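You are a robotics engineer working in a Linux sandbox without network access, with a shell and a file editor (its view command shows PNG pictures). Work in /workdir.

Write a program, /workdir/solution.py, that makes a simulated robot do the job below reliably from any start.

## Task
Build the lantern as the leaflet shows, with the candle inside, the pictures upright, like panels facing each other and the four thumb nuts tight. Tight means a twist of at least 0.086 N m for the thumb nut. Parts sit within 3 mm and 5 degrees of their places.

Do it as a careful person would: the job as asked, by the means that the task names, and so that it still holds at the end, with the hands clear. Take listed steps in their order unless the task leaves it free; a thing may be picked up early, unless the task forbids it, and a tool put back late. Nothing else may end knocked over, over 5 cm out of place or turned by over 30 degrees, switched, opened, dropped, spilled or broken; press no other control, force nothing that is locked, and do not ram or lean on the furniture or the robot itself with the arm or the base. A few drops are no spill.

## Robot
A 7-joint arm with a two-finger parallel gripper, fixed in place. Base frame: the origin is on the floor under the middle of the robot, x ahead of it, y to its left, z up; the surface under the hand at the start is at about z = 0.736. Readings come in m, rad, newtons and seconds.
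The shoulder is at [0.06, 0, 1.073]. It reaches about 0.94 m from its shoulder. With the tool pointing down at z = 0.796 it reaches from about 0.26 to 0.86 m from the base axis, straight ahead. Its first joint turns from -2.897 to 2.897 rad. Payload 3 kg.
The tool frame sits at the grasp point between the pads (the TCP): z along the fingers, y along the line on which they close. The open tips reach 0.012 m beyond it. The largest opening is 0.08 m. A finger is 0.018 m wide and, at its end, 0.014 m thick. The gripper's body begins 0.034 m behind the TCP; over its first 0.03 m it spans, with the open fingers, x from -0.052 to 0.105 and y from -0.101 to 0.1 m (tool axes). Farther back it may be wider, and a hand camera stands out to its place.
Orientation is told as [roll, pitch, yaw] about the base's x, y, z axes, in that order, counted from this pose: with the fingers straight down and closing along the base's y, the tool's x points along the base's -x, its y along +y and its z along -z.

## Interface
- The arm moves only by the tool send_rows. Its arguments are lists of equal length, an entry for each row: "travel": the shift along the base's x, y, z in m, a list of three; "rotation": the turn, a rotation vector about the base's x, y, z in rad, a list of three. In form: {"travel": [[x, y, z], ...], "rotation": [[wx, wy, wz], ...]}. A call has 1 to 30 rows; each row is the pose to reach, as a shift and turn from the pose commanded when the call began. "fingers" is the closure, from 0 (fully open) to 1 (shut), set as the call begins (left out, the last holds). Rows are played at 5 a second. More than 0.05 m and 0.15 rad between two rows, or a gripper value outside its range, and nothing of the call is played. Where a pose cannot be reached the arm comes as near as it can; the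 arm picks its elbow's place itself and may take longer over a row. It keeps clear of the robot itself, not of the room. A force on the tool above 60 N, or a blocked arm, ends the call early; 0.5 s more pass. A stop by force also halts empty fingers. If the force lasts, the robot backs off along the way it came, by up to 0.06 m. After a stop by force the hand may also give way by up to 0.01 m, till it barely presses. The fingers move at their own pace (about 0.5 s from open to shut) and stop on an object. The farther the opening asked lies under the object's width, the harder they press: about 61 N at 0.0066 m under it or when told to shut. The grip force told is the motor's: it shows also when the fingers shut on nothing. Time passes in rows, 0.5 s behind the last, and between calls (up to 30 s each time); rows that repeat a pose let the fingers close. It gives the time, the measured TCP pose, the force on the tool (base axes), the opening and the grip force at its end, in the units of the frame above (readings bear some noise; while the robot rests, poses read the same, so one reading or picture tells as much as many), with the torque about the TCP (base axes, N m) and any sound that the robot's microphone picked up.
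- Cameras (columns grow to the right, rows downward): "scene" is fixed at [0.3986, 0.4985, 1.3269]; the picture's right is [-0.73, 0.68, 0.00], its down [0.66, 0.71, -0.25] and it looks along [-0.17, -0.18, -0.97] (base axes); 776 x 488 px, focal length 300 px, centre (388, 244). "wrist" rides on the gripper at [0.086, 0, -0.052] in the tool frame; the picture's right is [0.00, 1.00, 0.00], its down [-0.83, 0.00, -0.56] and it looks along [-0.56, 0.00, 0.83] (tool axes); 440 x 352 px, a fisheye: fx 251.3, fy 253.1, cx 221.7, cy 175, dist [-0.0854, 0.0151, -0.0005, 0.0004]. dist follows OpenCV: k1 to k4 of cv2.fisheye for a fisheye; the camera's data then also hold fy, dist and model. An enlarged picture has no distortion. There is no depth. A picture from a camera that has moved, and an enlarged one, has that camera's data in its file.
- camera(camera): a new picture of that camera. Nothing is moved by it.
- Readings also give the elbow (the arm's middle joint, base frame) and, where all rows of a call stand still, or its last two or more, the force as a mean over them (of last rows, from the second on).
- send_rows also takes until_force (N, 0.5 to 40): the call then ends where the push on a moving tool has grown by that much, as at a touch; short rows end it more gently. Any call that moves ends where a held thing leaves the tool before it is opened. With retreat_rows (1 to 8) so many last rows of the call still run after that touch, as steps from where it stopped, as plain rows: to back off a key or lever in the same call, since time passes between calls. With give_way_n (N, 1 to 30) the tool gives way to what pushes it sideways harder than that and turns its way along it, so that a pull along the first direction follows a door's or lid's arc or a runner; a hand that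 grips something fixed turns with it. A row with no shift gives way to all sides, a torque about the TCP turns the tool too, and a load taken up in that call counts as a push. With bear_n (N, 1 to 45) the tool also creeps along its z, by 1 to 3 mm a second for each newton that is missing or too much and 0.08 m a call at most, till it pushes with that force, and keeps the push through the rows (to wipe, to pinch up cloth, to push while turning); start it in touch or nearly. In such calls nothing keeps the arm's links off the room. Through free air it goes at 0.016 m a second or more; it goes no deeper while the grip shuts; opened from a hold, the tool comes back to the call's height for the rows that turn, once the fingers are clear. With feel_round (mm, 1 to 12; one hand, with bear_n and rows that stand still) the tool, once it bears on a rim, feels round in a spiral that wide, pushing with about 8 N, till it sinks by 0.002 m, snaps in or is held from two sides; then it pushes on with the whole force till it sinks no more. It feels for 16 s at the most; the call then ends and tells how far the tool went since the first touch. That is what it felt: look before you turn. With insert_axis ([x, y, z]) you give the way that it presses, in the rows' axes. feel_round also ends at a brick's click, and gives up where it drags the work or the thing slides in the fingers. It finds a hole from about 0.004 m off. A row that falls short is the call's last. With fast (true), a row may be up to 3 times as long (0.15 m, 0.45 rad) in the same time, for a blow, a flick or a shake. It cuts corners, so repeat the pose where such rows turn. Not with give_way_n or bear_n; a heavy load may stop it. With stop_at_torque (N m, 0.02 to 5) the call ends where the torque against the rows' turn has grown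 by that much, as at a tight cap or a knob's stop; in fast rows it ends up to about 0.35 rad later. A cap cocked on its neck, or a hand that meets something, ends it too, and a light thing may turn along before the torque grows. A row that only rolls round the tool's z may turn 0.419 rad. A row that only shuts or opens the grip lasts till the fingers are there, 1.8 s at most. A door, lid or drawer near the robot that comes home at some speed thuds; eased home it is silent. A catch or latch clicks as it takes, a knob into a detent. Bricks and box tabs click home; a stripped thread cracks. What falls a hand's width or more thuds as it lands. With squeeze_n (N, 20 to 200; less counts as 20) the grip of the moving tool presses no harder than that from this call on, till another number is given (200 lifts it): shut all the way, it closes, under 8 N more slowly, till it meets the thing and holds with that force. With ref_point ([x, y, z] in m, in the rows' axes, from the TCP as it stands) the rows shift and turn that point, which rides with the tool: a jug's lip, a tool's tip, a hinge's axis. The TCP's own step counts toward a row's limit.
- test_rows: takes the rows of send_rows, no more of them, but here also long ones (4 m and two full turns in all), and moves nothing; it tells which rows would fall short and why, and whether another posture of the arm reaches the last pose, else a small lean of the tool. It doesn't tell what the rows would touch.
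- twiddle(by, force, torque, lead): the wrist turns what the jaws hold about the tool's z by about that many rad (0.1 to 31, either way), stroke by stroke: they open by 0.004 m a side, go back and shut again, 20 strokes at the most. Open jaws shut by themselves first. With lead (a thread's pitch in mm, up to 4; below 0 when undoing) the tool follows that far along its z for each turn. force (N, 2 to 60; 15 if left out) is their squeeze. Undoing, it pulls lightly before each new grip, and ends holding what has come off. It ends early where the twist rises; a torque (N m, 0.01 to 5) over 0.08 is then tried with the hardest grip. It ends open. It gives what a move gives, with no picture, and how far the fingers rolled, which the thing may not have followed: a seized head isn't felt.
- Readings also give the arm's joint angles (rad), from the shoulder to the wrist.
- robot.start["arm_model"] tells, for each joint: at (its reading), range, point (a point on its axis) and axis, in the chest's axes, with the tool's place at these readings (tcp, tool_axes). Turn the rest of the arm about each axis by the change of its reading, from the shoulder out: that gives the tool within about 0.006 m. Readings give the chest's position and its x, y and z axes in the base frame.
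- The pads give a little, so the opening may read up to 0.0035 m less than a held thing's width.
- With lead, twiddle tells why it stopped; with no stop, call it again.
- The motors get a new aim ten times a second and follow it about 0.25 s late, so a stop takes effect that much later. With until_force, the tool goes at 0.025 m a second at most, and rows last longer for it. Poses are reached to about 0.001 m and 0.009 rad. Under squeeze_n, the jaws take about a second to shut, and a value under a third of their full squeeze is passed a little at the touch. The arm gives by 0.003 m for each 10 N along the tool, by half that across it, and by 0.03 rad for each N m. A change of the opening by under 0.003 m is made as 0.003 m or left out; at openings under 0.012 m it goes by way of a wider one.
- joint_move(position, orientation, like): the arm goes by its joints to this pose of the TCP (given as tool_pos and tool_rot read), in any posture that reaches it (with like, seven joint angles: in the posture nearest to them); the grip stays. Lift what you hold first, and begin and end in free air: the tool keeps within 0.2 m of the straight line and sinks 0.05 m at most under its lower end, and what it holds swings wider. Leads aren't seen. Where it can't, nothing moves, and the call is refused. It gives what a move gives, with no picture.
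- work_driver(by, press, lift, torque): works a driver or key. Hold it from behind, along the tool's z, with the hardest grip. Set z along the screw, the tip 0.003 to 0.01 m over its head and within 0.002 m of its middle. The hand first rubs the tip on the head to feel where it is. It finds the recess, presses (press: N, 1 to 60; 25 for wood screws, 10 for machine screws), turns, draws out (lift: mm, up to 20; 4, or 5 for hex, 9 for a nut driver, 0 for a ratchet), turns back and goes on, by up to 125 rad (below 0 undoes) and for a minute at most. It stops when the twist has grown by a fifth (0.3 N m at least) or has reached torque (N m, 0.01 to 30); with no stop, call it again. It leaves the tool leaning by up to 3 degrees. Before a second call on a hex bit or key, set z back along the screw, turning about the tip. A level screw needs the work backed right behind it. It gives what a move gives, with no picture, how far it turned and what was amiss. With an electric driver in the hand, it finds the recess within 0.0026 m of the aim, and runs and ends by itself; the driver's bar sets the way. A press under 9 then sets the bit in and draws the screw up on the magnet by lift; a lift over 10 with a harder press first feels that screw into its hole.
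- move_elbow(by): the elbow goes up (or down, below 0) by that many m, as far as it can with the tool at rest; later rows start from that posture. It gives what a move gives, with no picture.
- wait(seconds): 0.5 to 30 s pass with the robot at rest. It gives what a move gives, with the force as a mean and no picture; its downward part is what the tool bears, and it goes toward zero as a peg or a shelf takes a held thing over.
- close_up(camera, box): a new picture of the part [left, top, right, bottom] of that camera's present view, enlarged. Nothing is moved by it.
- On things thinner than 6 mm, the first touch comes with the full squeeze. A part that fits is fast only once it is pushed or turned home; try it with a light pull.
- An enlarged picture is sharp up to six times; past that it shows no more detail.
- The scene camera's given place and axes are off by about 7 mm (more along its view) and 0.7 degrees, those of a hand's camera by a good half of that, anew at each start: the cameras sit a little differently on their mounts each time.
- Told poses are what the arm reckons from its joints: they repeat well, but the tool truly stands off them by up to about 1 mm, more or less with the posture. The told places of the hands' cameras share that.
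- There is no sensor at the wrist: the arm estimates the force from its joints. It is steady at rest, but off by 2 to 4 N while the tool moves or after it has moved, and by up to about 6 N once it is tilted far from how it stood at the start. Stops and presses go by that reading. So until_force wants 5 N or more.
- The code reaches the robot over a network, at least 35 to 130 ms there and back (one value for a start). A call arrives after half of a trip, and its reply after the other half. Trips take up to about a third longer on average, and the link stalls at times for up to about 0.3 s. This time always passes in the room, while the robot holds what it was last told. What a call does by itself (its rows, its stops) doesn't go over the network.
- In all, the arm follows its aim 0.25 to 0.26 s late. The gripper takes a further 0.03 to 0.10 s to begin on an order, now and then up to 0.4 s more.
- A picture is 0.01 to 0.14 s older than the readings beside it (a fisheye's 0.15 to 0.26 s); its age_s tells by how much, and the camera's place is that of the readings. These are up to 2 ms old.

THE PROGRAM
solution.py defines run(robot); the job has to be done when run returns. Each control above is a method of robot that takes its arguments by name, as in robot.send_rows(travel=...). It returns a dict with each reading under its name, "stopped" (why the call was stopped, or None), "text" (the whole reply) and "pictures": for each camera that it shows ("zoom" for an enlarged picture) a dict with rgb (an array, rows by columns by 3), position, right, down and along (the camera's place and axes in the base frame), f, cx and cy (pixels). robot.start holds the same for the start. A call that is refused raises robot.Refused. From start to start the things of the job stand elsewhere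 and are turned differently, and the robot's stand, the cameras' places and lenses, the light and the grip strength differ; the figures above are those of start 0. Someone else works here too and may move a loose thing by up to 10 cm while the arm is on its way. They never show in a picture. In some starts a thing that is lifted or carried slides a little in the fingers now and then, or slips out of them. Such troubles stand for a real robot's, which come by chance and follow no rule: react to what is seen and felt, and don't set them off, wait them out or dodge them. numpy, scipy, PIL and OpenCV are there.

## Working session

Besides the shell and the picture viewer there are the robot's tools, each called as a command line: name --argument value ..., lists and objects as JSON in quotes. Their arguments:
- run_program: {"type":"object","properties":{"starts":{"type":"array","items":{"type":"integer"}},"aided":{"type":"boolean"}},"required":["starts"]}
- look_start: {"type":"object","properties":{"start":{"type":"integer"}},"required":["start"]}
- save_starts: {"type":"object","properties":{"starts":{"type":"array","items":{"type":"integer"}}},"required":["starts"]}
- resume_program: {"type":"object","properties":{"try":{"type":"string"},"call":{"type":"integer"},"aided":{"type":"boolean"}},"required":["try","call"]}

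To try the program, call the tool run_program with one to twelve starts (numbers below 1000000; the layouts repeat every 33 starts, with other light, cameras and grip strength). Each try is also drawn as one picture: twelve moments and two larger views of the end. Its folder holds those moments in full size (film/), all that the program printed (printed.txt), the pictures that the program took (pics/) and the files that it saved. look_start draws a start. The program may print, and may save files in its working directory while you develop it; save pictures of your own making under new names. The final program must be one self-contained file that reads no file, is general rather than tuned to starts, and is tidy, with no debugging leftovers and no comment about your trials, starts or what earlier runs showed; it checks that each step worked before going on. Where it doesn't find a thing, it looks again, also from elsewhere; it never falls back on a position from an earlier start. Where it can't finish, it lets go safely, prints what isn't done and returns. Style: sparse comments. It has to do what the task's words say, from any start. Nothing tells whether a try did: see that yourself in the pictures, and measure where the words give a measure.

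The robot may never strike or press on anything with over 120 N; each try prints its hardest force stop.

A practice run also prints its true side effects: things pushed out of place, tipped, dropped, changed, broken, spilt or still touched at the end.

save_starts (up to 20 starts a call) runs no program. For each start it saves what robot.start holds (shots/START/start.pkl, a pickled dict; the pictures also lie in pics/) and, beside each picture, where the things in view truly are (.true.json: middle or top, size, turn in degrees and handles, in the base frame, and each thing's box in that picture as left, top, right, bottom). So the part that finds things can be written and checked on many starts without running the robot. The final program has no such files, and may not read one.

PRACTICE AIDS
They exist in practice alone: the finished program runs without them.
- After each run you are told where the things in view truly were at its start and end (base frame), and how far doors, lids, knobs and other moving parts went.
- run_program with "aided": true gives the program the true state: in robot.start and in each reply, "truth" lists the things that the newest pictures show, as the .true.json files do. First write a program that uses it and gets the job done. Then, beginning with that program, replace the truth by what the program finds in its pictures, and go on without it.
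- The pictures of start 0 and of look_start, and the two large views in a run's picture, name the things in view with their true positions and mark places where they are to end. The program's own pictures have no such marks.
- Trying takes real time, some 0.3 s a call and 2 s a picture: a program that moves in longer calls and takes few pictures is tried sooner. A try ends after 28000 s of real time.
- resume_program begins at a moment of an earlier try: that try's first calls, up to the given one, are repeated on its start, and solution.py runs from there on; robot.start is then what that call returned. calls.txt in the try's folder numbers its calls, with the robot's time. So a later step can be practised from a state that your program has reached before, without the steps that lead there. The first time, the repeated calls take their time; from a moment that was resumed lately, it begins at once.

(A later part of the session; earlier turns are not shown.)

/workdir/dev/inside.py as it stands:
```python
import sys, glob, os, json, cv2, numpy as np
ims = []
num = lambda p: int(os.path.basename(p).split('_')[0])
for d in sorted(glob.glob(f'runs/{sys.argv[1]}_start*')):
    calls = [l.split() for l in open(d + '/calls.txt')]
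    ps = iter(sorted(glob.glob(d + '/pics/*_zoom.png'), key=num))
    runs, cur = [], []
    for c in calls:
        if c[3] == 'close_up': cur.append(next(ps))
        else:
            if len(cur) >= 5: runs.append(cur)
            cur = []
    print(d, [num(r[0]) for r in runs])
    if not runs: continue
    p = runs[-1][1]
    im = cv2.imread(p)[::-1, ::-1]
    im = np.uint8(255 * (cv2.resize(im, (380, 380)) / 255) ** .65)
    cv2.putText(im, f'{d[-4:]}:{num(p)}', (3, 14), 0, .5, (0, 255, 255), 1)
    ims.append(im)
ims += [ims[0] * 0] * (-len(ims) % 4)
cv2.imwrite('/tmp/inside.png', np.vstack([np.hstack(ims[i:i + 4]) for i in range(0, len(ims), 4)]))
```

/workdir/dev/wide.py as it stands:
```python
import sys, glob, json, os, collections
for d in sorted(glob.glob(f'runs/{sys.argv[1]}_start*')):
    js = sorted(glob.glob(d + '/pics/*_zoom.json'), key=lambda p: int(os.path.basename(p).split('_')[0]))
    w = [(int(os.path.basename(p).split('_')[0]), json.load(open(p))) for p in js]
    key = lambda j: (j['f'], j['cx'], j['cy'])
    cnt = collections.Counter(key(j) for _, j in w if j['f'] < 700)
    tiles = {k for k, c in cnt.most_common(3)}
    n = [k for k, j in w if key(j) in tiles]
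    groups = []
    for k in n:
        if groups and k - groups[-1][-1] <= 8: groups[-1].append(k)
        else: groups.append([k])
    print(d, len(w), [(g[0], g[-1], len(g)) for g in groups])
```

run_program --starts '[2021,2022,2023,2024,2025,2026,2027,2028,2029,2030,2031]'

```text
start 2021: the program ran to its end; ended at 2048 s after 961 calls; force stops 0; side effects: none; picture: runs/060_start2021/film.png
truly, at the start (base frame, m): lantern base middle [0.568, 0.453, 0.812], turned 141.0 degrees; battery candle middle [0.627, 0.305, 0.764], turned -117.0 degrees; lantern roof middle [0.31, 0.414, 0.754], turned 153.0 degrees; grooved post middle [0.323, 0.581, 0.802], turned -32.0 degrees; red lantern panel middle [0.409, 0.524, 0.799], turned -32.0 degrees; grooved post middle [0.347, 0.619, 0.802], turned -32.0 degrees; cream lantern panel middle [0.433, 0.562, 0.799], turned -32.0 degrees; grooved post middle [0.371, 0.657, 0.802], turned -32.0 degrees; red lantern panel middle [0.457, 0.601, 0.799], turned -32.0 degrees; grooved post middle [0.395, 0.695, 0.802], turned -32.0 degrees; cream lantern panel middle [0.481, 0.639, 0.799], turned -32.0 degrees; thumb nut middle [0.676, 0.541, 0.74], turned -94.0 degrees; thumb nut middle [0.458, 0.331, 0.74], turned 74.0 degrees; thumb nut middle [0.542, 0.249, 0.74], turned 48.0 degrees; thumb nut middle [0.485, 0.27, 0.74], turned -145.0 degrees; clay teapot middle [0.149, 0.493, 0.754], turned -31.0 degrees
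truly, at the end (base frame, m): lantern base middle [0.587, 0.364, 0.812], turned 172.0 degrees; lantern roof middle [0.587, 0.365, 0.899], turned 172.0 degrees; grooved post middle [0.631, 0.306, 0.814], turned 81.0 degrees; cream lantern panel middle [0.536, 0.372, 0.815], turned -98.0 degrees; grooved post middle [0.544, 0.423, 0.814], turned 84.0 degrees; red lantern panel middle [0.581, 0.313, 0.815], turned -8.0 degrees; grooved post middle [0.528, 0.32, 0.814], turned 172.0 degrees; thumb nut middle [0.631, 0.305, 0.896], turned -166.0 degrees; thumb nut middle [0.528, 0.32, 0.896], turned 64.0 degrees; thumb nut middle [0.543, 0.423, 0.896], turned 66.0 degrees; thumb nut middle [0.646, 0.408, 0.896], turned 14.0 degrees; tea towel middle [0.831, 0.249, 0.751], its own corners [[0.876, 0.327, 0.734], [0.932, 0.249, 0.732], [0.907, 0.271, 0.766], [0.739, 0.224, 0.733]], 25% lying open
The lantern is built and its four nuts are tight.

start 2022: the program ran to its end; ended at 2072 s after 912 calls; force stops 0; side effects: none; picture: runs/060_start2022/film.png
truly, at the start (base frame, m): lantern base middle [0.675, 0.523, 0.83], turned -5.0 degrees; battery candle middle [0.66, 0.394, 0.782], turned 59.0 degrees; lantern roof middle [0.461, 0.396, 0.771], turned -6.0 degrees; grooved post middle [0.359, 0.514, 0.819], turned 8.0 degrees; red lantern panel middle [0.461, 0.527, 0.817], turned 8.0 degrees; grooved post middle [0.353, 0.558, 0.819], turned 8.0 degrees; cream lantern panel middle [0.455, 0.571, 0.817], turned 8.0 degrees; grooved post middle [0.346, 0.603, 0.819], turned 8.0 degrees; red lantern panel middle [0.448, 0.616, 0.817], turned 8.0 degrees; grooved post middle [0.339, 0.647, 0.819], turned 8.0 degrees; cream lantern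 panel middle [0.442, 0.66, 0.817], turned 8.0 degrees; thumb nut middle [0.335, 0.362, 0.758], turned -167.0 degrees; thumb nut middle [0.313, 0.427, 0.758], turned -83.0 degrees; thumb nut middle [0.553, 0.598, 0.758], turned -144.0 degrees; thumb nut middle [0.724, 0.396, 0.758], turned 138.0 degrees; clay teapot middle [0.235, 0.368, 0.772], turned 3.0 degrees
truly, at the end (base frame, m): lantern base middle [0.628, 0.397, 0.83], turned -3.0 degrees; lantern roof middle [0.627, 0.396, 0.916], turned -3.0 degrees; grooved post middle [0.677, 0.342, 0.831], turned 88.0 degrees; cream lantern panel middle [0.575, 0.398, 0.833], turned 88.0 degrees; grooved post middle [0.578, 0.451, 0.831], turned 87.0 degrees; red lantern panel middle [0.626, 0.344, 0.833], turned -3.0 degrees; grooved post middle [0.573, 0.347, 0.831], turned 87.0 degrees; thumb nut middle [0.578, 0.451, 0.914], turned 18.0 degrees; thumb nut middle [0.573, 0.348, 0.914], turned 29.0 degrees; thumb nut middle [0.682, 0.446, 0.914], turned 30.0 degrees; thumb nut middle [0.677, 0.342, 0.914], turned 32.0 degrees; parts rack middle [0.416, 0.591, 0.765], turned 9.0 degrees; small pitcher middle [0.263, 0.454, 0.776], turned 3.0 degrees
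The lantern is built and its four nuts are tight.

start 2023: the program ran to its end; ended at 1786 s after 817 calls; force stops 0; side effects: none; picture: runs/060_start2023/film.png
truly, at the start (base frame, m): lantern base middle [0.563, 0.517, 0.822], turned 2.0 degrees; battery candle middle [0.69, 0.428, 0.774], turned -33.0 degrees; lantern roof middle [0.354, 0.356, 0.763], turned 85.0 degrees; grooved post middle [0.295, 0.517, 0.811], turned -2.0 degrees; red lantern panel middle [0.398, 0.511, 0.809], turned -2.0 degrees; grooved post middle [0.296, 0.562, 0.811], turned -2.0 degrees; cream lantern panel middle [0.399, 0.556, 0.809], turned -2.0 degrees; grooved post middle [0.298, 0.607, 0.811], turned -2.0 degrees; red lantern panel middle [0.401, 0.601, 0.809], turned -2.0 degrees; grooved post middle [0.3, 0.652, 0.811], turned -2.0 degrees; cream lantern panel middle [0.402, 0.646, 0.809], turned -2.0 degrees; thumb nut middle [0.603, 0.303, 0.75], turned -8.0 degrees; thumb nut middle [0.678, 0.347, 0.75], turned 129.0 degrees; thumb nut middle [0.557, 0.284, 0.75], turned -1.0 degrees; tea caddy middle [0.141, 0.523, 0.769], turned -1.0 degrees; small pitcher middle [0.217, 0.436, 0.768], turned -1.0 degrees
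truly, at the end (base frame, m): lantern base middle [0.57, 0.463, 0.822], turned -11.0 degrees; lantern roof middle [0.571, 0.463, 0.908], turned -11.0 degrees; grooved post middle [0.53, 0.524, 0.823], turned -11.0 degrees; grooved post middle [0.611, 0.402, 0.823], turned -11.0 degrees; red lantern panel middle [0.52, 0.472, 0.825], turned 78.0 degrees; grooved post middle [0.509, 0.421, 0.823], turned -12.0 degrees; cream lantern panel middle [0.561, 0.411, 0.825], turned -11.0 degrees; thumb nut middle [0.611, 0.401, 0.906], turned 35.0 degrees; thumb nut middle [0.509, 0.422, 0.906], turned 15.0 degrees; thumb nut middle [0.631, 0.504, 0.906], turned -170.0 degrees; thumb nut middle [0.529, 0.524, 0.906], turned 54.0 degrees; parts rack middle [0.365, 0.581, 0.757], turned -3.0 degrees; small pitcher middle [0.217, 0.436, 0.768], turned -1.0 degrees; tea strainer middle [0.221, 0.521, 0.755], turned -1.0 degrees; leaflet middle [0.49, 0.795, 0.873], turned -4.0 degrees
The lantern is built and its four nuts are tight.

start 2024: the program ran to its end; ended at 1924 s after 915 calls; force stops 0; side effects: none; picture: runs/060_start2024/film.png
truly, at the start (base frame, m): lantern base middle [0.631, 0.538, 0.815], turned 25.0 degrees; battery candle middle [0.608, 0.373, 0.767], turned -126.0 degrees; lantern roof middle [0.412, 0.405, 0.756], turned -5.0 degrees; grooved post middle [0.345, 0.55, 0.804], turned -12.0 degrees; red lantern panel middle [0.445, 0.527, 0.802], turned -12.0 degrees; grooved post middle [0.355, 0.594, 0.804], turned -12.0 degrees; cream lantern panel middle [0.455, 0.571, 0.802], turned -12.0 degrees; grooved post middle [0.364, 0.638, 0.804], turned -12.0 degrees; red lantern panel middle [0.464, 0.615, 0.802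], turned -12.0 degrees; grooved post middle [0.374, 0.682, 0.804], turned -12.0 degrees; cream lantern panel middle [0.474, 0.659, 0.802], turned -12.0 degrees; thumb nut middle [0.535, 0.388, 0.743], turned 177.0 degrees; thumb nut middle [0.712, 0.359, 0.743], turned -153.0 degrees; thumb nut middle [0.517, 0.325, 0.743], turned 44.0 degrees; thumb nut middle [0.716, 0.283, 0.743], turned -38.0 degrees; small pitcher middle [0.264, 0.484, 0.761], turned -9.0 degrees
truly, at the end (base frame, m): lantern base middle [0.624, 0.427, 0.815], turned 30.0 degrees; lantern roof middle [0.624, 0.427, 0.901], turned -60.0 degrees; red lantern panel middle [0.579, 0.402, 0.818], turned 120.0 degrees; grooved post middle [0.695, 0.407, 0.816], turned 32.0 degrees; cream lantern panel middle [0.65, 0.382, 0.818], turned 29.0 degrees; grooved post middle [0.553, 0.446, 0.816], turned 31.0 degrees; grooved post middle [0.604, 0.356, 0.816], turned 30.0 degrees; thumb nut middle [0.643, 0.498, 0.899], turned 128.0 degrees; thumb nut middle [0.604, 0.356, 0.899], turned -170.0 degrees; thumb nut middle [0.553, 0.446, 0.899], turned -173.0 degrees; thumb nut middle [0.695, 0.407, 0.899], turned -144.0 degrees; parts rack middle [0.426, 0.602, 0.75], turned -12.0 degrees; small pitcher middle [0.264, 0.484, 0.761], turned -9.0 degrees; tea strainer middle [0.279, 0.567, 0.748], turned -9.0 degrees; leaflet middle [0.559, 0.815, 0.866], turned -8.0 degrees
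The lantern is built and its four nuts are tight.

start 2025: the program ran to its end; ended at 815 s after 441 calls; force stops 0; side effects: none; picture: runs/060_start2025/film.png
truly, at the start (base frame, m): lantern base middle [0.644, 0.466, 0.831], turned -8.0 degrees; battery candle middle [0.771, 0.441, 0.783], turned 145.0 degrees; lantern roof middle [0.417, 0.37, 0.772], turned -95.0 degrees; grooved post middle [0.389, 0.504, 0.82], turned -4.0 degrees; red lantern panel middle [0.491, 0.495, 0.818], turned -4.0 degrees; grooved post middle [0.392, 0.549, 0.82], turned -4.0 degrees; cream lantern panel middle [0.495, 0.54, 0.818], turned -4.0 degrees; grooved post middle [0.395, 0.594, 0.82], turned -4.0 degrees; red lantern panel middle [0.498, 0.585, 0.818], turned -4.0 degrees; grooved post middle [0.398, 0.638, 0.82], turned -4.0 degrees; cream lantern panel middle [0.501, 0.63, 0.818], turned -4.0 degrees; thumb nut middle [0.564, 0.364, 0.759], turned 41.0 degrees; thumb nut middle [0.687, 0.586, 0.759], turned -65.0 degrees; thumb nut middle [0.757, 0.254, 0.759], turned -179.0 degrees; thumb nut middle [0.62, 0.291, 0.759], turned 78.0 degrees
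truly, at the end (base frame, m): lantern base middle [0.664, 0.355, 0.831], turned -45.0 degrees; battery candle middle [0.803, 0.514, 0.783], turned 147.0 degrees; lantern roof middle [0.417, 0.37, 0.772], turned -95.0 degrees; grooved post middle [0.389, 0.504, 0.82], turned -4.0 degrees; red lantern panel middle [0.491, 0.495, 0.818], turned -4.0 degrees; grooved post middle [0.392, 0.549, 0.82], turned -4.0 degrees; cream lantern panel middle [0.495, 0.54, 0.818], turned -4.0 degrees; grooved post middle [0.395, 0.594, 0.82], turned -4.0 degrees; red lantern panel middle [0.498, 0.585, 0.818], turned -4.0 degrees; grooved post middle [0.398, 0.638, 0.82], turned -4.0 degrees; cream lantern panel middle [0.501, 0.63, 0.818], turned -4.0 degrees; thumb nut middle [0.542, 0.307, 0.759], turned -64.0 degrees; thumb nut middle [0.687, 0.586, 0.759], turned -65.0 degrees; thumb nut middle [0.757, 0.254, 0.759], turned -179.0 degrees; thumb nut middle [0.308, 0.325, 0.759], turned -123.0 degrees; parts rack middle [0.461, 0.566, 0.766], turned -4.0 degrees
Not done: candle, nuts, posts, panels, roof (there is no way to take a candle).

start 2026: the program ran to its end; ended at 2043 s after 981 calls; force stops 0; side effects: none; picture: runs/060_start2026/film.png
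truly, at the start (base frame, m): lantern base middle [0.619, 0.612, 0.83], turned 172.0 degrees; battery candle middle [0.647, 0.459, 0.782], turned -62.0 degrees; lantern roof middle [0.352, 0.452, 0.771], turned -9.0 degrees; grooved post middle [0.307, 0.575, 0.819], turned 15.0 degrees; red lantern panel middle [0.407, 0.601, 0.817], turned 15.0 degrees; grooved post middle [0.295, 0.619, 0.819], turned 15.0 degrees; cream lantern panel middle [0.395, 0.644, 0.817], turned 15.0 degrees; grooved post middle [0.283, 0.662, 0.819], turned 15.0 degrees; red lantern panel middle [0.383, 0.687, 0.817], turned 15.0 degrees; grooved post middle [0.272, 0.706, 0.819], turned 15.0 degrees; cream lantern panel middle [0.371, 0.731, 0.817], turned 15.0 degrees; thumb nut middle [0.49, 0.485, 0.758], turned -172.0 degrees; thumb nut middle [0.478, 0.532, 0.758], turned 48.0 degrees; thumb nut middle [0.534, 0.439, 0.758], turned 29.0 degrees; thumb nut middle [0.578, 0.472, 0.758], turned 30.0 degrees; tasting cup middle [-0.061, 0.38, 0.767], turned 5.0 degrees
truly, at the end (base frame, m): lantern base middle [0.536, 0.489, 0.83], turned 162.0 degrees; lantern roof middle [0.536, 0.489, 0.916], turned -18.0 degrees; grooved post middle [0.502, 0.555, 0.831], turned 72.0 degrees; grooved post middle [0.569, 0.424, 0.831], turned 72.0 degrees; red lantern panel middle [0.52, 0.439, 0.833], turned -18.0 degrees; grooved post middle [0.47, 0.455, 0.831], turned 72.0 degrees; cream lantern panel middle [0.487, 0.506, 0.833], turned 72.0 degrees; thumb nut middle [0.601, 0.523, 0.914], turned -133.0 degrees; thumb nut middle [0.569, 0.424, 0.914], turned -124.0 degrees; thumb nut middle [0.502, 0.554, 0.914], turned 87.0 degrees; thumb nut middle [0.47, 0.455, 0.914], turned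 -98.0 degrees; parts rack middle [0.355, 0.658, 0.765], turned 15.0 degrees; small pitcher middle [0.197, 0.5, 0.776], turned 5.0 degrees; clay teapot middle [0.174, 0.412, 0.772], turned 5.0 degrees; tea strainer middle [0.192, 0.584, 0.763], turned 5.0 degrees
The lantern is built and its four nuts are tight.

start 2027: the program ran to its end; ended at 2303 s after 1069 calls; force stops 0; side effects: none; picture: runs/060_start2027/film.png
truly, at the start (base frame, m): lantern base middle [0.573, 0.616, 0.82], turned 2.0 degrees; battery candle middle [0.491, 0.475, 0.772], turned 97.0 degrees; lantern roof middle [0.372, 0.389, 0.762], turned -2.0 degrees; grooved post middle [0.31, 0.543, 0.81], turned 3.0 degrees; red lantern panel middle [0.413, 0.547, 0.807], turned 3.0 degrees; grooved post middle [0.307, 0.588, 0.81], turned 3.0 degrees; cream lantern panel middle [0.41, 0.592, 0.807], turned 3.0 degrees; grooved post middle [0.305, 0.633, 0.81], turned 3.0 degrees; red lantern panel middle [0.408, 0.637, 0.807], turned 3.0 degrees; grooved post middle [0.302, 0.678, 0.81], turned 3.0 degrees; cream lantern panel middle [0.405, 0.682, 0.807], turned 3.0 degrees; thumb nut middle [0.561, 0.439, 0.748], turned -36.0 degrees; thumb nut middle [0.556, 0.384, 0.748], turned 1.0 degrees; thumb nut middle [0.577, 0.329, 0.748], turned -107.0 degrees; thumb nut middle [0.71, 0.508, 0.748], turned -84.0 degrees
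truly, at the end (base frame, m): lantern base middle [0.605, 0.403, 0.82], turned 2.0 degrees; lantern roof middle [0.605, 0.402, 0.907], turned -88.0 degrees; red lantern panel middle [0.553, 0.401, 0.823], turned 91.0 degrees; grooved post middle [0.658, 0.352, 0.822], turned 2.0 degrees; grooved post middle [0.552, 0.453, 0.822], turned 2.0 degrees; grooved post middle [0.555, 0.35, 0.822], turned 2.0 degrees; cream lantern panel middle [0.607, 0.351, 0.823], turned 1.0 degrees; thumb nut middle [0.658, 0.352, 0.904], turned -8.0 degrees; thumb nut middle [0.552, 0.453, 0.904], turned 5.0 degrees; thumb nut middle [0.656, 0.456, 0.904], turned -151.0 degrees; thumb nut middle [0.555, 0.349, 0.904], turned 36.0 degrees
The lantern is built and its four nuts are tight.

start 2028: the program ran to its end; ended at 1930 s after 884 calls; force stops 0; side effects: none; picture: runs/060_start2028/film.png
truly, at the start (base frame, m): lantern base middle [0.718, 0.406, 0.83], turned -25.0 degrees; battery candle middle [0.636, 0.197, 0.782], turned -105.0 degrees; lantern roof middle [0.4, 0.272, 0.771], turned -8.0 degrees; grooved post middle [0.435, 0.417, 0.819], turned -15.0 degrees; red lantern panel middle [0.534, 0.388, 0.817], turned -15.0 degrees; grooved post middle [0.447, 0.46, 0.819], turned -15.0 degrees; cream lantern panel middle [0.546, 0.431, 0.817], turned -15.0 degrees; grooved post middle [0.459, 0.503, 0.819], turned -15.0 degrees; red lantern panel middle [0.558, 0.475, 0.817], turned -15.0 degrees; grooved post middle [0.471, 0.547, 0.819], turned -15.0 degrees; cream lantern panel middle [0.57, 0.518, 0.817], turned -15.0 degrees; thumb nut middle [0.649, 0.294, 0.758], turned 13.0 degrees; thumb nut middle [0.582, 0.241, 0.758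], turned 73.0 degrees; thumb nut middle [0.528, 0.332, 0.758], turned -91.0 degrees; thumb nut middle [0.507, 0.227, 0.758], turned 65.0 degrees
truly, at the end (base frame, m): lantern base middle [0.696, 0.285, 0.83], turned -44.0 degrees; lantern roof middle [0.696, 0.285, 0.916], turned -44.0 degrees; grooved post middle [0.695, 0.359, 0.831], turned 45.0 degrees; grooved post middle [0.697, 0.212, 0.831], turned 46.0 degrees; red lantern panel middle [0.66, 0.249, 0.833], turned -44.0 degrees; grooved post middle [0.622, 0.284, 0.831], turned 46.0 degrees; cream lantern panel middle [0.659, 0.321, 0.833], turned 46.0 degrees; thumb nut middle [0.77, 0.286, 0.914], turned -169.0 degrees; thumb nut middle [0.697, 0.211, 0.914], turned -179.0 degrees; thumb nut middle [0.695, 0.358, 0.914], turned -155.0 degrees; thumb nut middle [0.623, 0.284, 0.914], turned 169.0 degrees; parts rack middle [0.52, 0.464, 0.765], turned -16.0 degrees
The lantern is built and its four nuts are tight.

start 2029: the program ran to its end; ended at 2284 s after 1071 calls; force stops 0; side effects: none; picture: runs/060_start2029/film.png
truly, at the start (base frame, m): lantern base middle [0.671, 0.61, 0.828], turned -14.0 degrees; battery candle middle [0.525, 0.566, 0.78], turned -10.0 degrees; lantern roof middle [0.407, 0.435, 0.769], turned -1.0 degrees; grooved post middle [0.3, 0.57, 0.817], turned -8.0 degrees; red lantern panel middle [0.402, 0.554, 0.815], turned -8.0 degrees; grooved post middle [0.306, 0.614, 0.817], turned -8.0 degrees; cream lantern panel middle [0.408, 0.599, 0.815], turned -8.0 degrees; grooved post middle [0.312, 0.659, 0.817], turned -8.0 degrees; red lantern panel middle [0.414, 0.643, 0.815], turned -8.0 degrees; grooved post middle [0.318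, 0.703, 0.817], turned -8.0 degrees; cream lantern panel middle [0.42, 0.688, 0.815], turned -8.0 degrees; thumb nut middle [0.308, 0.426, 0.756], turned 99.0 degrees; thumb nut middle [0.697, 0.394, 0.756], turned -39.0 degrees; thumb nut middle [0.622, 0.451, 0.756], turned 124.0 degrees; thumb nut middle [0.646, 0.372, 0.756], turned -162.0 degrees; tea set case middle [-0.019, 0.547, 0.76], turned -1.0 degrees
truly, at the end (base frame, m): lantern base middle [0.604, 0.424, 0.828], turned -4.0 degrees; lantern roof middle [0.604, 0.423, 0.914], turned 86.0 degrees; grooved post middle [0.659, 0.473, 0.829], turned 88.0 degrees; red lantern panel middle [0.606, 0.476, 0.831], turned 177.0 degrees; cream lantern panel middle [0.552, 0.428, 0.831], turned 86.0 degrees; grooved post middle [0.555, 0.479, 0.829], turned 86.0 degrees; grooved post middle [0.549, 0.375, 0.829], turned 88.0 degrees; thumb nut middle [0.549, 0.375, 0.912], turned 171.0 degrees; thumb nut middle [0.652, 0.369, 0.912], turned 172.0 degrees; thumb nut middle [0.659, 0.473, 0.912], turned 177.0 degrees; thumb nut middle [0.555, 0.479, 0.912], turned 82.0 degrees; parts rack middle [0.377, 0.627, 0.763], turned -8.0 degrees; small pitcher middle [0.227, 0.492, 0.775], turned -1.0 degrees
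The lantern is built and its four nuts are tight.

start 2030: the program ran to its end; ended at 1962 s after 943 calls; force stops 0; side effects: none; picture: runs/060_start2030/film.png
truly, at the start (base frame, m): lantern base middle [0.675, 0.397, 0.812], turned 154.0 degrees; battery candle middle [0.61, 0.557, 0.764], turned -135.0 degrees; lantern roof middle [0.431, 0.33, 0.754], turned -6.0 degrees; grooved post middle [0.373, 0.467, 0.802], turned -11.0 degrees; red lantern panel middle [0.474, 0.445, 0.799], turned -11.0 degrees; grooved post middle [0.382, 0.511, 0.802], turned -11.0 degrees; cream lantern panel middle [0.483, 0.489, 0.799], turned -11.0 degrees; grooved post middle [0.391, 0.555, 0.802], turned -11.0 degrees; red lantern panel middle [0.491, 0.533, 0.799], turned -11.0 degrees; grooved post middle [0.399, 0.599, 0.802], turned -11.0 degrees; cream lantern panel middle [0.5, 0.578, 0.799], turned -11.0 degrees; thumb nut middle [0.635, 0.266, 0.74], turned -144.0 degrees; thumb nut middle [0.667, 0.562, 0.74], turned 102.0 degrees; thumb nut middle [0.729, 0.264, 0.74], turned -93.0 degrees; thumb nut middle [0.568, 0.44, 0.74], turned 74.0 degrees; tea caddy middle [0.228, 0.531, 0.759], turned -13.0 degrees
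truly, at the end (base frame, m): lantern base middle [0.662, 0.346, 0.812], turned 115.0 degrees; lantern roof middle [0.661, 0.346, 0.899], turned -65.0 degrees; grooved post middle [0.686, 0.415, 0.814], turned 26.0 degrees; grooved post middle [0.731, 0.321, 0.814], turned 26.0 degrees; cream lantern panel middle [0.639, 0.394, 0.815], turned -155.0 degrees; grooved post middle [0.592, 0.371, 0.814], turned 25.0 degrees; red lantern panel middle [0.614, 0.324, 0.815], turned 116.0 degrees; grooved post middle [0.638, 0.277, 0.814], turned 25.0 degrees; cream lantern panel middle [0.684, 0.299, 0.815], turned 26.0 degrees; thumb nut middle [0.687, 0.415, 0.896], turned -154.0 degrees; thumb nut middle [0.731, 0.321, 0.896], turned -150.0 degrees; thumb nut middle [0.637, 0.277, 0.896], turned -143.0 degrees; thumb nut middle [0.593, 0.371, 0.896], turned -148.0 degrees; parts rack middle [0.463, 0.518, 0.748], turned -4.0 degrees
The lantern is built and its four nuts are tight.

start 2031: the program ran to its end; ended at 1943 s after 879 calls; force stops 0; side effects: none; picture: runs/060_start2031/film.png
truly, at the start (base frame, m): lantern base middle [0.449, 0.49, 0.817], turned -24.0 degrees; battery candle middle [0.461, 0.306, 0.769], turned -153.0 degrees; lantern roof middle [0.203, 0.493, 0.759], turned -37.0 degrees; grooved post middle [0.222, 0.636, 0.807], turned -40.0 degrees; red lantern panel middle [0.3, 0.569, 0.804], turned -40.0 degrees; grooved post middle [0.25, 0.67, 0.807], turned -40.0 degrees; cream lantern panel middle [0.328, 0.603, 0.804], turned -40.0 degrees; grooved post middle [0.279, 0.705, 0.807], turned -40.0 degrees; red lantern panel middle [0.357, 0.638, 0.804], turned -40.0 degrees; grooved post middle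 [0.308, 0.74, 0.807], turned -40.0 degrees; cream lantern panel middle [0.386, 0.673, 0.804], turned -40.0 degrees; thumb nut middle [0.296, 0.353, 0.745], turned 9.0 degrees; thumb nut middle [0.563, 0.435, 0.745], turned 27.0 degrees; thumb nut middle [0.416, 0.367, 0.745], turned -126.0 degrees; thumb nut middle [0.368, 0.295, 0.745], turned 25.0 degrees; clay teapot middle [0.045, 0.565, 0.759], turned -35.0 degrees
truly, at the end (base frame, m): lantern base middle [0.426, 0.482, 0.817], turned -58.0 degrees; lantern roof middle [0.426, 0.482, 0.904], turned -58.0 degrees; grooved post middle [0.497, 0.465, 0.819], turned 33.0 degrees; grooved post middle [0.409, 0.41, 0.819], turned 32.0 degrees; red lantern panel middle [0.381, 0.454, 0.82], turned -58.0 degrees; grooved post middle [0.354, 0.498, 0.819], turned 32.0 degrees; cream lantern panel middle [0.453, 0.438, 0.821], turned -148.0 degrees; thumb nut middle [0.497, 0.465, 0.901], turned -165.0 degrees; thumb nut middle [0.354, 0.498, 0.901], turned 165.0 degrees; thumb nut middle [0.442, 0.553, 0.901], turned -165.0 degrees; thumb nut middle [0.409, 0.41, 0.901], turned -179.0 degrees; parts rack middle [0.316, 0.642, 0.753], turned -40.0 degrees; leaflet middle [0.583, 0.718, 0.869], turned -34.0 degrees
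The lantern is built and its four nuts are tight.
```

View /workdir/runs/060_start2025/film.png

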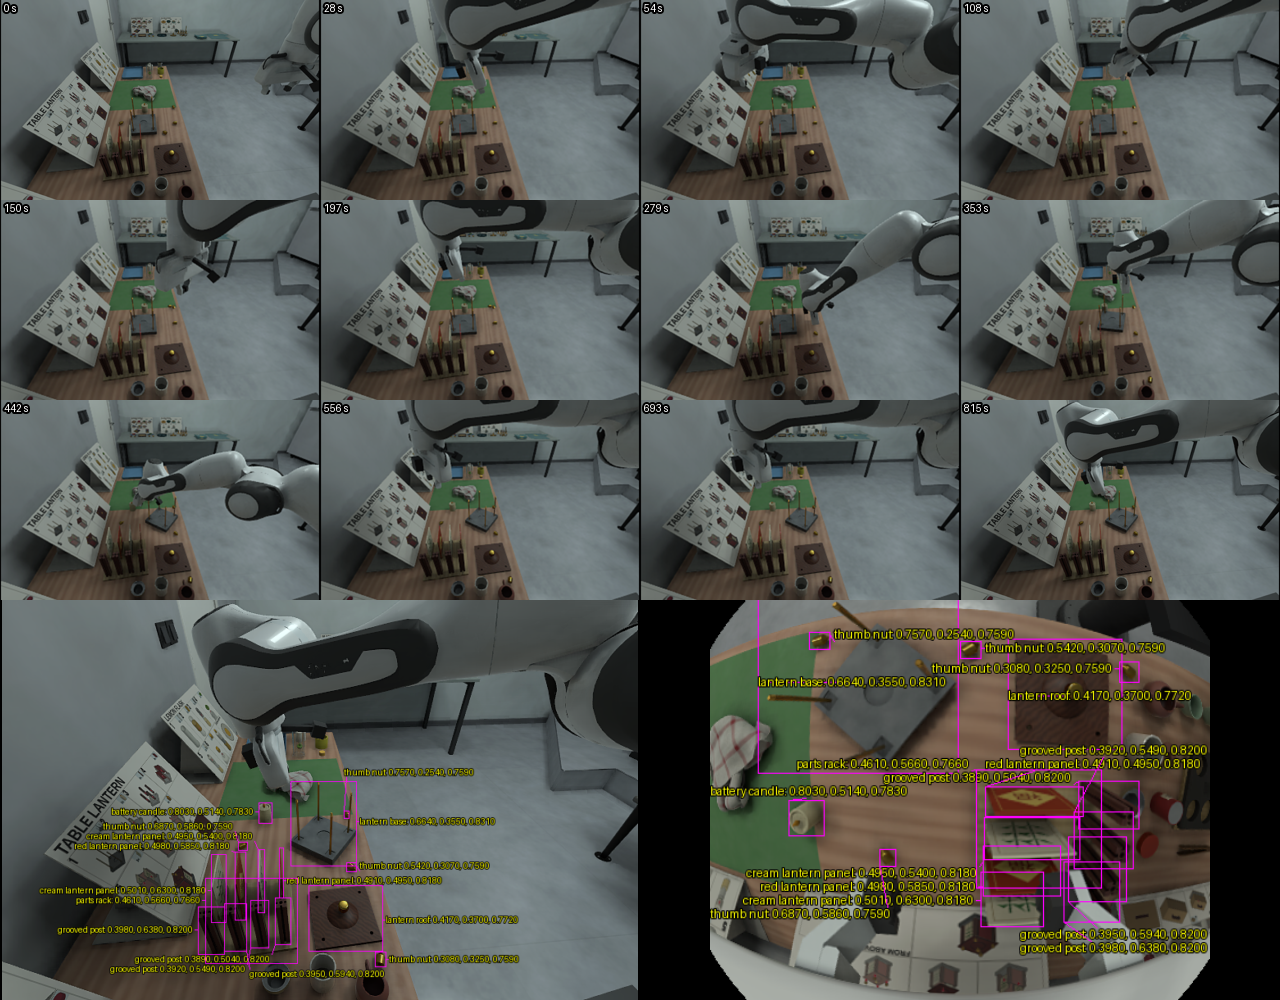

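```bash
cd /workdir; timeout 100 python3 dev/wide.py 060; python3 dev/inside.py 060 >/dev/null; cat src/20_arm.py
```

```text
runs/060_start2021 429 [(19, 45, 18)]
runs/060_start2022 402 [(20, 47, 18)]
runs/060_start2023 368 [(19, 45, 18)]
runs/060_start2024 406 [(19, 46, 18)]
runs/060_start2025 246 [(21, 48, 18), (80, 106, 18), (250, 481, 144)]
runs/060_start2026 434 [(21, 47, 18)]
runs/060_start2027 464 [(21, 47, 18), (75, 100, 18)]
runs/060_start2028 399 [(19, 48, 18)]
runs/060_start2029 486 [(19, 45, 18), (108, 133, 18), (574, 598, 18), (921, 945, 18)]
runs/060_start2030 428 [(19, 45, 18)]
runs/060_start2031 413 [(19, 46, 18), (64, 90, 18), (350, 374, 18)]
# ---------------------------------------------------------------- arm and hand camera

SHOULDER = np.array([0.06, 0.0, 1.073])
TOOL_DOWN = np.diag([-1.0, 1.0, -1.0])
UPPER_ARM, FOREARM = 0.3266, 0.3928
ROLL_MIDDLE, ROLL_HALF = 0.785, 2.86
MOUNT = Pose([0.0862, 0, -0.0525], turn([0, -0.5969, 0]) @ turn(UP * QUARTER))


def tool_pose(p, yaw, lean=(0, 0, 0)):
    """The hand camera looks along yaw; lean is a rotation vector that tips the tool."""
    return Pose(p, turn(lean) @ turn(UP * yaw) @ TOOL_DOWN)


def middle_yaw(place):
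    return bearing(place - SHOULDER) + ROLL_MIDDLE


def yaw_and_lean(tool):
    """Inverse of tool_pose, with the yaw on the branch that the last joint can reach."""
    lean = swing(-UP, tool.axis)
    yaw, middle = bearing(-(turn(-lean) @ tool.R)[:, 0]), middle_yaw(tool.p)
    return middle + wrap(yaw - middle), lean


def posture(tool):
    """With the elbow up: the wrist's frame, the elbow, the last joint's angle off mid range, the forearm's twist."""
    flange = tool.out([0, 0, -0.207])
    side = unit(flange - SHOULDER + 0.01 * UP)
    for _ in range(4):
        side = unit(side - (side @ tool.axis) * tool.axis)
        wrist, roll = flange - 0.088 * side, np.arctan2(-side @ tool.R[:, 1], -side @ tool.R[:, 0])
        span = wrist - SHOULDER
        ahead, length = heading(bearing(span)), np.clip(norm(span), 0.1, UPPER_ARM + FOREARM - 1e-4)
        dip = np.arccos((FOREARM ** 2 + length ** 2 - UPPER_ARM ** 2) / (2 * FOREARM * length))
        slope = np.arctan2(span[2], span @ ahead) - dip
        forearm = np.cos(slope - 0.212) * ahead + np.sin(slope - 0.212) * UP
        over = unit(UP - forearm[2] * forearm + 0.05 * ahead)
        straight = forearm @ tool.axis > 0.96
        side = over if straight else forearm
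    elbow = wrist - FOREARM * (np.cos(slope) * ahead + np.sin(slope) * UP)
    twist = 0 if straight else np.arctan2(abs(ahead[0] * tool.axis[1] - ahead[1] * tool.axis[0]), -over @ tool.axis)
    hinge = unit(np.cross(flange - wrist, tool.axis))
    return Pose(wrist, np.c_[forearm, hinge, np.cross(forearm, hinge)]), elbow, wrap(roll - ROLL_MIDDLE), twist


def effort(tool):
    """Grows from zero as the arm nears its limits, and is infinite beyond them."""
    wrist, _, roll, twist = posture(tool)
    stretch, roll_limit = norm(wrist.p - SHOULDER), ROLL_HALF - 0.12 if tool.axis[2] < -0.94 else 1.8
    if not 0.24 < stretch < 0.712 or abs(roll) > roll_limit or twist > 1.8 or norm((tool.p - SHOULDER)[:2]) < 0.29:
        return np.inf
    return 10 * max(0, stretch - 0.675, 0.35 - stretch) + max(0, abs(roll) - roll_limit + 0.45) + max(0, twist - 1.5)


def within_reach(tool):
    for _ in range(3):
        excess = norm(posture(tool)[0].p - SHOULDER) - 0.716
        if excess > 0:
            tool = tool.shifted(-excess * heading(bearing(tool.p - SHOULDER)))
    return tool


def between(start, goal, step):
    """Poses that lead from start to goal, gently at both ends."""
    (yaw0, lean0), (yaw1, lean1) = yaw_and_lean(start), yaw_and_lean(goal)
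    angle = np.hypot(yaw1 - yaw0, norm(lean1 - lean0))
    count = int(1.4 * max(norm(goal.p - start.p) / step, angle / 0.12)) + 1
    times = np.arange(1, count + 1) / count
    poses = [tool_pose(start.p + t * (goal.p - start.p), yaw0 + t * (yaw1 - yaw0), lean0 + t * (lean1 - lean0))
             for t in times - 0.08 * np.sin(2 * np.pi * times)]
    return [within_reach(pose) for pose in poses]


class View:
    """A pinhole picture with the pose of its camera."""

    def __init__(self, picture, correction=Pose()):
        self.rgb = np.ascontiguousarray(picture["rgb"], np.uint8)
        self.f = picture["f"]
        self.centre = np.array([picture["cx"], picture["cy"]]) - 0.5
        axes = np.array([picture["right"], picture["down"], picture["along"]]).T
        self.told = Pose(picture["position"], Rotation.from_matrix(axes).as_matrix())
        self.eye = self.told @ correction
        self.tool = self.told @ MOUNT.inv()
        self.opening = 0.08

    def project(self, points):
        c = self.eye.into(points)
        return c[..., :2] / np.maximum(c[..., 2:], 1e-3) * self.f + self.centre

    def rays(self, pixels):
        flat = (np.asarray(pixels, float) - self.centre) / self.f
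        return unit(np.concatenate([flat, np.ones_like(flat[..., :1])], -1)) @ self.eye.R.T

    def on_level(self, pixels, z):
        rays = self.rays(pixels)
        return self.eye.p + rays * (z - self.eye.p[2]) / np.minimum(rays[..., 2:], -1e-3)

    def covers(self, pixels, margin=1):
        return np.all((pixels >= margin) & (pixels <= np.array(self.rgb.shape[1::-1]) - 1 - margin), -1)

    def colours(self, points):
        column, row = np.moveaxis(np.clip(np.rint(self.project(points)), 0, len(self.rgb) - 1).astype(int), -1, 0)
        return self.smooth[row, column]

    def in_hand(self):
        """The same picture, placed in the tool's frame."""
        view = copy.copy(self)
        view.eye, view.tool = self.tool.inv() @ self.eye, Pose()
        return view

    @cached_property
    def smooth(self):
        return cv2.GaussianBlur(self.rgb.astype(np.float32), (0, 0), 0.9)

    @cached_property
    def edges(self):
        """Edge points to a fraction of a pixel, and the angles of their normals."""
        image = np.sqrt(self.smooth + 60)
        gx, gy = cv2.Scharr(image, -1, 1, 0) / 32, cv2.Scharr(image, -1, 0, 1) / 32
        xx, xy, yy = (gx * gx).sum(2), (gx * gy).sum(2), (gy * gy).sum(2)
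        strength = np.sqrt((xx + yy + np.hypot(xx - yy, 2 * xy)) / 2)
        at = np.argwhere(strength > max(0.04, 3.3 * np.percentile(strength, 25))).T
        peak, angle = strength[tuple(at)], np.arctan2(2 * xy, xx - yy)[tuple(at)] / 2
        step = np.array([np.sin(angle), np.cos(angle)])
        ahead, behind = (ndimage.map_coordinates(strength, at + s * step, order=1, cval=99) for s in (1, -1))
        keep = (peak > ahead) & (peak >= behind)
        ridges = np.zeros(strength.shape, np.uint8)
        ridges[tuple(at[:, keep])] = 1
        chain = cv2.connectedComponents(ridges)[1][tuple(at)]
        keep &= np.bincount(chain, peak)[chain] > 0.7
        shift = (ahead - behind)[keep] / (2 * (2 * peak - ahead - behind)[keep])
        return (at[:, keep] + shift * step[:, keep]).T[:, ::-1], angle[keep]

    @cached_property
    def edge_maps(self):
        """For eight directions, each pixel's distance to the nearest such edge point and its number."""
        pixels, angle = self.edges
        column, row = np.rint(pixels).astype(int).T
        distance, number = [], []
        for direction in np.arange(8) * np.pi / 8:
            chosen = np.flatnonzero(np.abs(wrap(angle - direction, np.pi)) < 0.4)
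            owner = np.full(self.rgb.shape[:2], -1, np.int32)
            owner[row[chosen], column[chosen]] = chosen
            far, label = cv2.distanceTransformWithLabels(np.uint8(owner < 0), cv2.DIST_L2, 5,
                                                         labelType=cv2.DIST_LABEL_PIXEL)
            distance.append(np.minimum(far, 999).astype(np.float16))
            number.append(np.r_[0, owner[owner >= 0]].astype(np.uint16)[label])
        return np.array(distance), np.array(number)


class Arm:
    def __init__(self, robot):
        self.robot = robot
        self.lens, self.model = robot.start["pictures"]["wrist"], robot.start["arm_model"]
        self.correction = Pose()
        self.note(robot.start)
        self.aim = self.tool

    def note(self, reply):
        self.reply = reply
        self.tool = Pose(reply["tool_pos"], Rotation.from_euler("xyz", reply["tool_rot"]).as_matrix() @ TOOL_DOWN)
        self.opening = reply["grip_width"]

    def rows(self, poses):
        return dict(travel=[(q.p - self.aim.p).tolist() for q in poses],
                    rotation=[turn_of(q.R @ self.aim.R.T).tolist() for q in poses])

    def play(self, poses, **options):
        """Tells whether the arm met something on the way."""
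        for i in range(0, len(poses), 30):
            batch = poses[i:i + 30]
            self.note(self.robot.send_rows(**self.rows(batch), **options))
            if self.reply["stopped"] or "leant" in self.reply["text"]:
                self.aim = self.tool
                return True
            self.aim = batch[-1]
        return False

    def move(self, *goals, step=0.04, rest=0, **options):
        poses = [pose for a, b in zip((self.aim,) + goals, goals) for pose in between(a, b, step)]
        return self.play(poses + poses[-1:] * rest, **options)

    def glide(self, *goals, step=0.04, rest=4, **options):
        """Moves through free air and comes to rest."""
        stopped = self.move(*goals, step=step, rest=rest, **options)
        astray = norm(self.tool.p - self.aim.p) > 0.0025 or norm(turn_of(self.tool.R @ self.aim.R.T)) > 0.025
        if astray and not stopped:
            self.aim = self.locate()
            stopped = self.move(goals[-1], rest=4, **options)
        if stopped:
            raise Trouble("the arm was stopped on its way")

    def align(self, goal, point=(0, 0, 0), tolerance=0.0008):
        """Tries aims near the goal and keeps the one that puts this point of the tool best."""
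        tried = []
        self.glide(goal, step=0.02)
        twist = turn_of(goal.R @ self.locate().R.T)
        if norm(twist) > 0.0075:
            self.glide(self.aim.turned(0.8 * twist), rest=8)
            self.locate()
        for gain in (1, 0.6, 0.6, 0.6, None):
            miss = self.tool.out(point) - goal.out(point)
            tried.append((norm(miss * [1, 1, 0.2]), self.aim))
            if tried[-1][0] < tolerance:
                return
            if norm(miss) > 0.015:
                raise Trouble("the arm falls short of its aim")
            self.glide(self.aim.shifted(-gain * miss) if gain else min(tried, key=lambda t: t[0])[1])
            self.locate()

    def lower(self, z, force=9, step=0.02):
        """Goes straight down to about that height and tells how far it was held back."""
        drop = round(self.tool.p[2] - z, 3)
        start, z = self.aim, self.tool.p[2] - drop
        touched = self.move(start.raised(-drop), step=step, rest=3, until_force=force)
        short = self.locate().p[2] - z
        if touched or short > 0.0009:
            self.move(start.raised(round(short, 3) - drop), rest=2)
            self.locate()
        return short

    def wiggle(self, radius):
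        """Rubs the held part round in a spiral while it presses lightly."""
        pressed = self.aim.raised(-0.0013)
        spiral = [pressed.shifted(radius * t ** 0.5 * heading(5 * np.pi * t)) for t in np.linspace(0, 1, 21)]
        self.play(spiral + spiral[:1] * 3)
        self.locate()

    def twiddle(self, by, force, torque, lead):
        """Turns what is between the jaws and tells whether that torque was reached."""
        self.note(self.robot.twiddle(by=float(by), force=force, torque=torque, lead=float(np.sign(by)) * lead * 1000))
        self.aim = self.locate()
        return "torque asked" in (self.reply["stopped"] or "")

    def wrench(self):
        """A brisk clockwise turn till the pads slip; its inertia and a light push hold the work against it."""
        opening = self.opening
        self.shut(40)
        push = round(self.reply["finger_force"] * 1e-4, 3)
        steps = [(0, 1), (0, 1), (0, 1), (0.38, 1), (0.41, 1), (0.425, 1), (0.435, 0.5), (0.445, 0)]
        if self.play([self.aim.turned(-UP * angle).raised(-push * share) for angle, share in steps]):
            raise Trouble("the last turn was cut short")
        self.open_to(opening)

    def elbow_is_up(self):
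        return norm(self.reply["elbow"] - posture(self.tool)[1]) < 0.1

    def raise_elbow(self):
        if not self.elbow_is_up():
            with contextlib.suppress(self.robot.Refused):
                self.note(self.robot.move_elbow(by=0.2))

    def marks(self, angles):
        """Where three points that ride with the tool are at these joint angles."""
        pose, model = Pose(), self.model
        for axis, point, angle in zip(np.array(model["axis"]), np.array(model["point"]), angles - model["at"]):
            pose = pose @ Pose().turned(axis * angle, point)
        return pose.out(np.eye(3)).ravel()

    def square_elbow(self):
        """Swings the elbow to where posture() has it, with the tool in place."""
        reply, angles = self.reply, np.array(self.reply["joint angles"])
        if norm(reply["elbow"] - posture(self.tool)[1]) < 0.015:
            return
        kept, bounds = self.marks(angles), np.clip([angles - 0.7, angles + 0.7], *np.transpose(self.model["range"]))
        like = least_squares(lambda q: np.r_[self.marks(q) - kept, 0.02 * q[2]], bounds.mean(0), bounds=bounds).x
        with contextlib.suppress(self.robot.Refused):
            self.note(self.robot.joint_move(position=reply["tool_pos"], orientation=reply["tool_rot"],
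                                            like=like.tolist()))
            self.aim = self.locate()
        if self.reply["stopped"]:
            raise Trouble("the arm was stopped on its way")

    def untwist(self):
        """Takes up the plain posture; a forearm that is caught behind the stand's pole folds up to pass it."""
        ahead = bearing(self.tool.p - SHOULDER)
        if self.elbow_is_up() and ahead < 1.7:
            return
        yaw = min(float(ahead), 1.4)
        try:
            self.note(self.robot.joint_move(position=(SHOULDER + 0.44 * heading(yaw) + 0.05 * UP).tolist(),
                                            orientation=[0, 0, yaw], like=[yaw, -0.35, 0, 2.35, 0, 1.15, 0]))
        except self.robot.Refused:
            offset = self.tool.p - SHOULDER
            way = [(ahead, norm(offset[:2]), offset[2], yaw_and_lean(self.tool)[0] - ahead),
                   (3.3, 0.46, 0.1, 0), (3.3, 0.1, 0.42, 0), (yaw, 0.1, 0.42, 0), (yaw, 0.44, 0.05, 0)]
            self.play([tool_pose(SHOULDER + radius * heading(angle) + z * UP, angle + roll)
                       for a, b in zip(way, way[1:]) for angle, radius, z, roll in np.linspace(a, b, 36)])
        self.aim = self.locate()
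        self.raise_elbow()

    def open_to(self, width):
        self.move(self.aim, rest=2, fingers=max(0, 1 - width / 0.08))

    def shut(self, squeeze):
        self.move(self.aim, rest=5, fingers=1, squeeze_n=squeeze)

    def lens_pixel(self, flat):
        radius = norm(flat) + 1e-9
        angle = np.arctan(radius)
        bent = angle * (1 + sum(k * angle ** (2 * i + 2) for i, k in enumerate(self.lens["dist"])))
        return flat * bent / radius * [self.lens["f"], self.lens["fy"]] + [self.lens["cx"], self.lens["cy"]]

    def shoot(self, box):
        reply = self.robot.close_up(camera="wrist", box=[int(b) for b in box])
        view = View(reply["pictures"]["zoom"], self.correction)
        view.opening = self.opening
        self.tool = view.tool
        return view

    def locate(self):
        """A picture tells the tool's pose more finely than the readings do."""
        return self.shoot([180, 120, 260, 200]).tool

    def look(self, points, margin=0.01):
        """An enlarged picture of the hand camera that shows these points."""
        c = (self.tool @ MOUNT @ self.correction).into(np.atleast_2d(points))
        depth = np.maximum(c[:, 2:], 0.03)
        low, high = ((c[:, :2] - margin) / depth).min(0), ((c[:, :2] + margin) / depth).max(0)
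        middle, half = (low + high) / 2, np.maximum((high - low) / 2, 0.14)
        k = np.array([self.lens_pixel(middle + half * s) for s in grid([-1, 1], [-1, 1])])
        left, top = np.clip([k[:2, 0].max(), k[::2, 1].max()], 0, [400, 312])
        right, bottom = np.clip([k[2:, 0].min(), k[1::2, 1].min()], [left + 30, top + 30], [440, 352])
        return self.shoot(np.round([left, top, right, bottom]))
```

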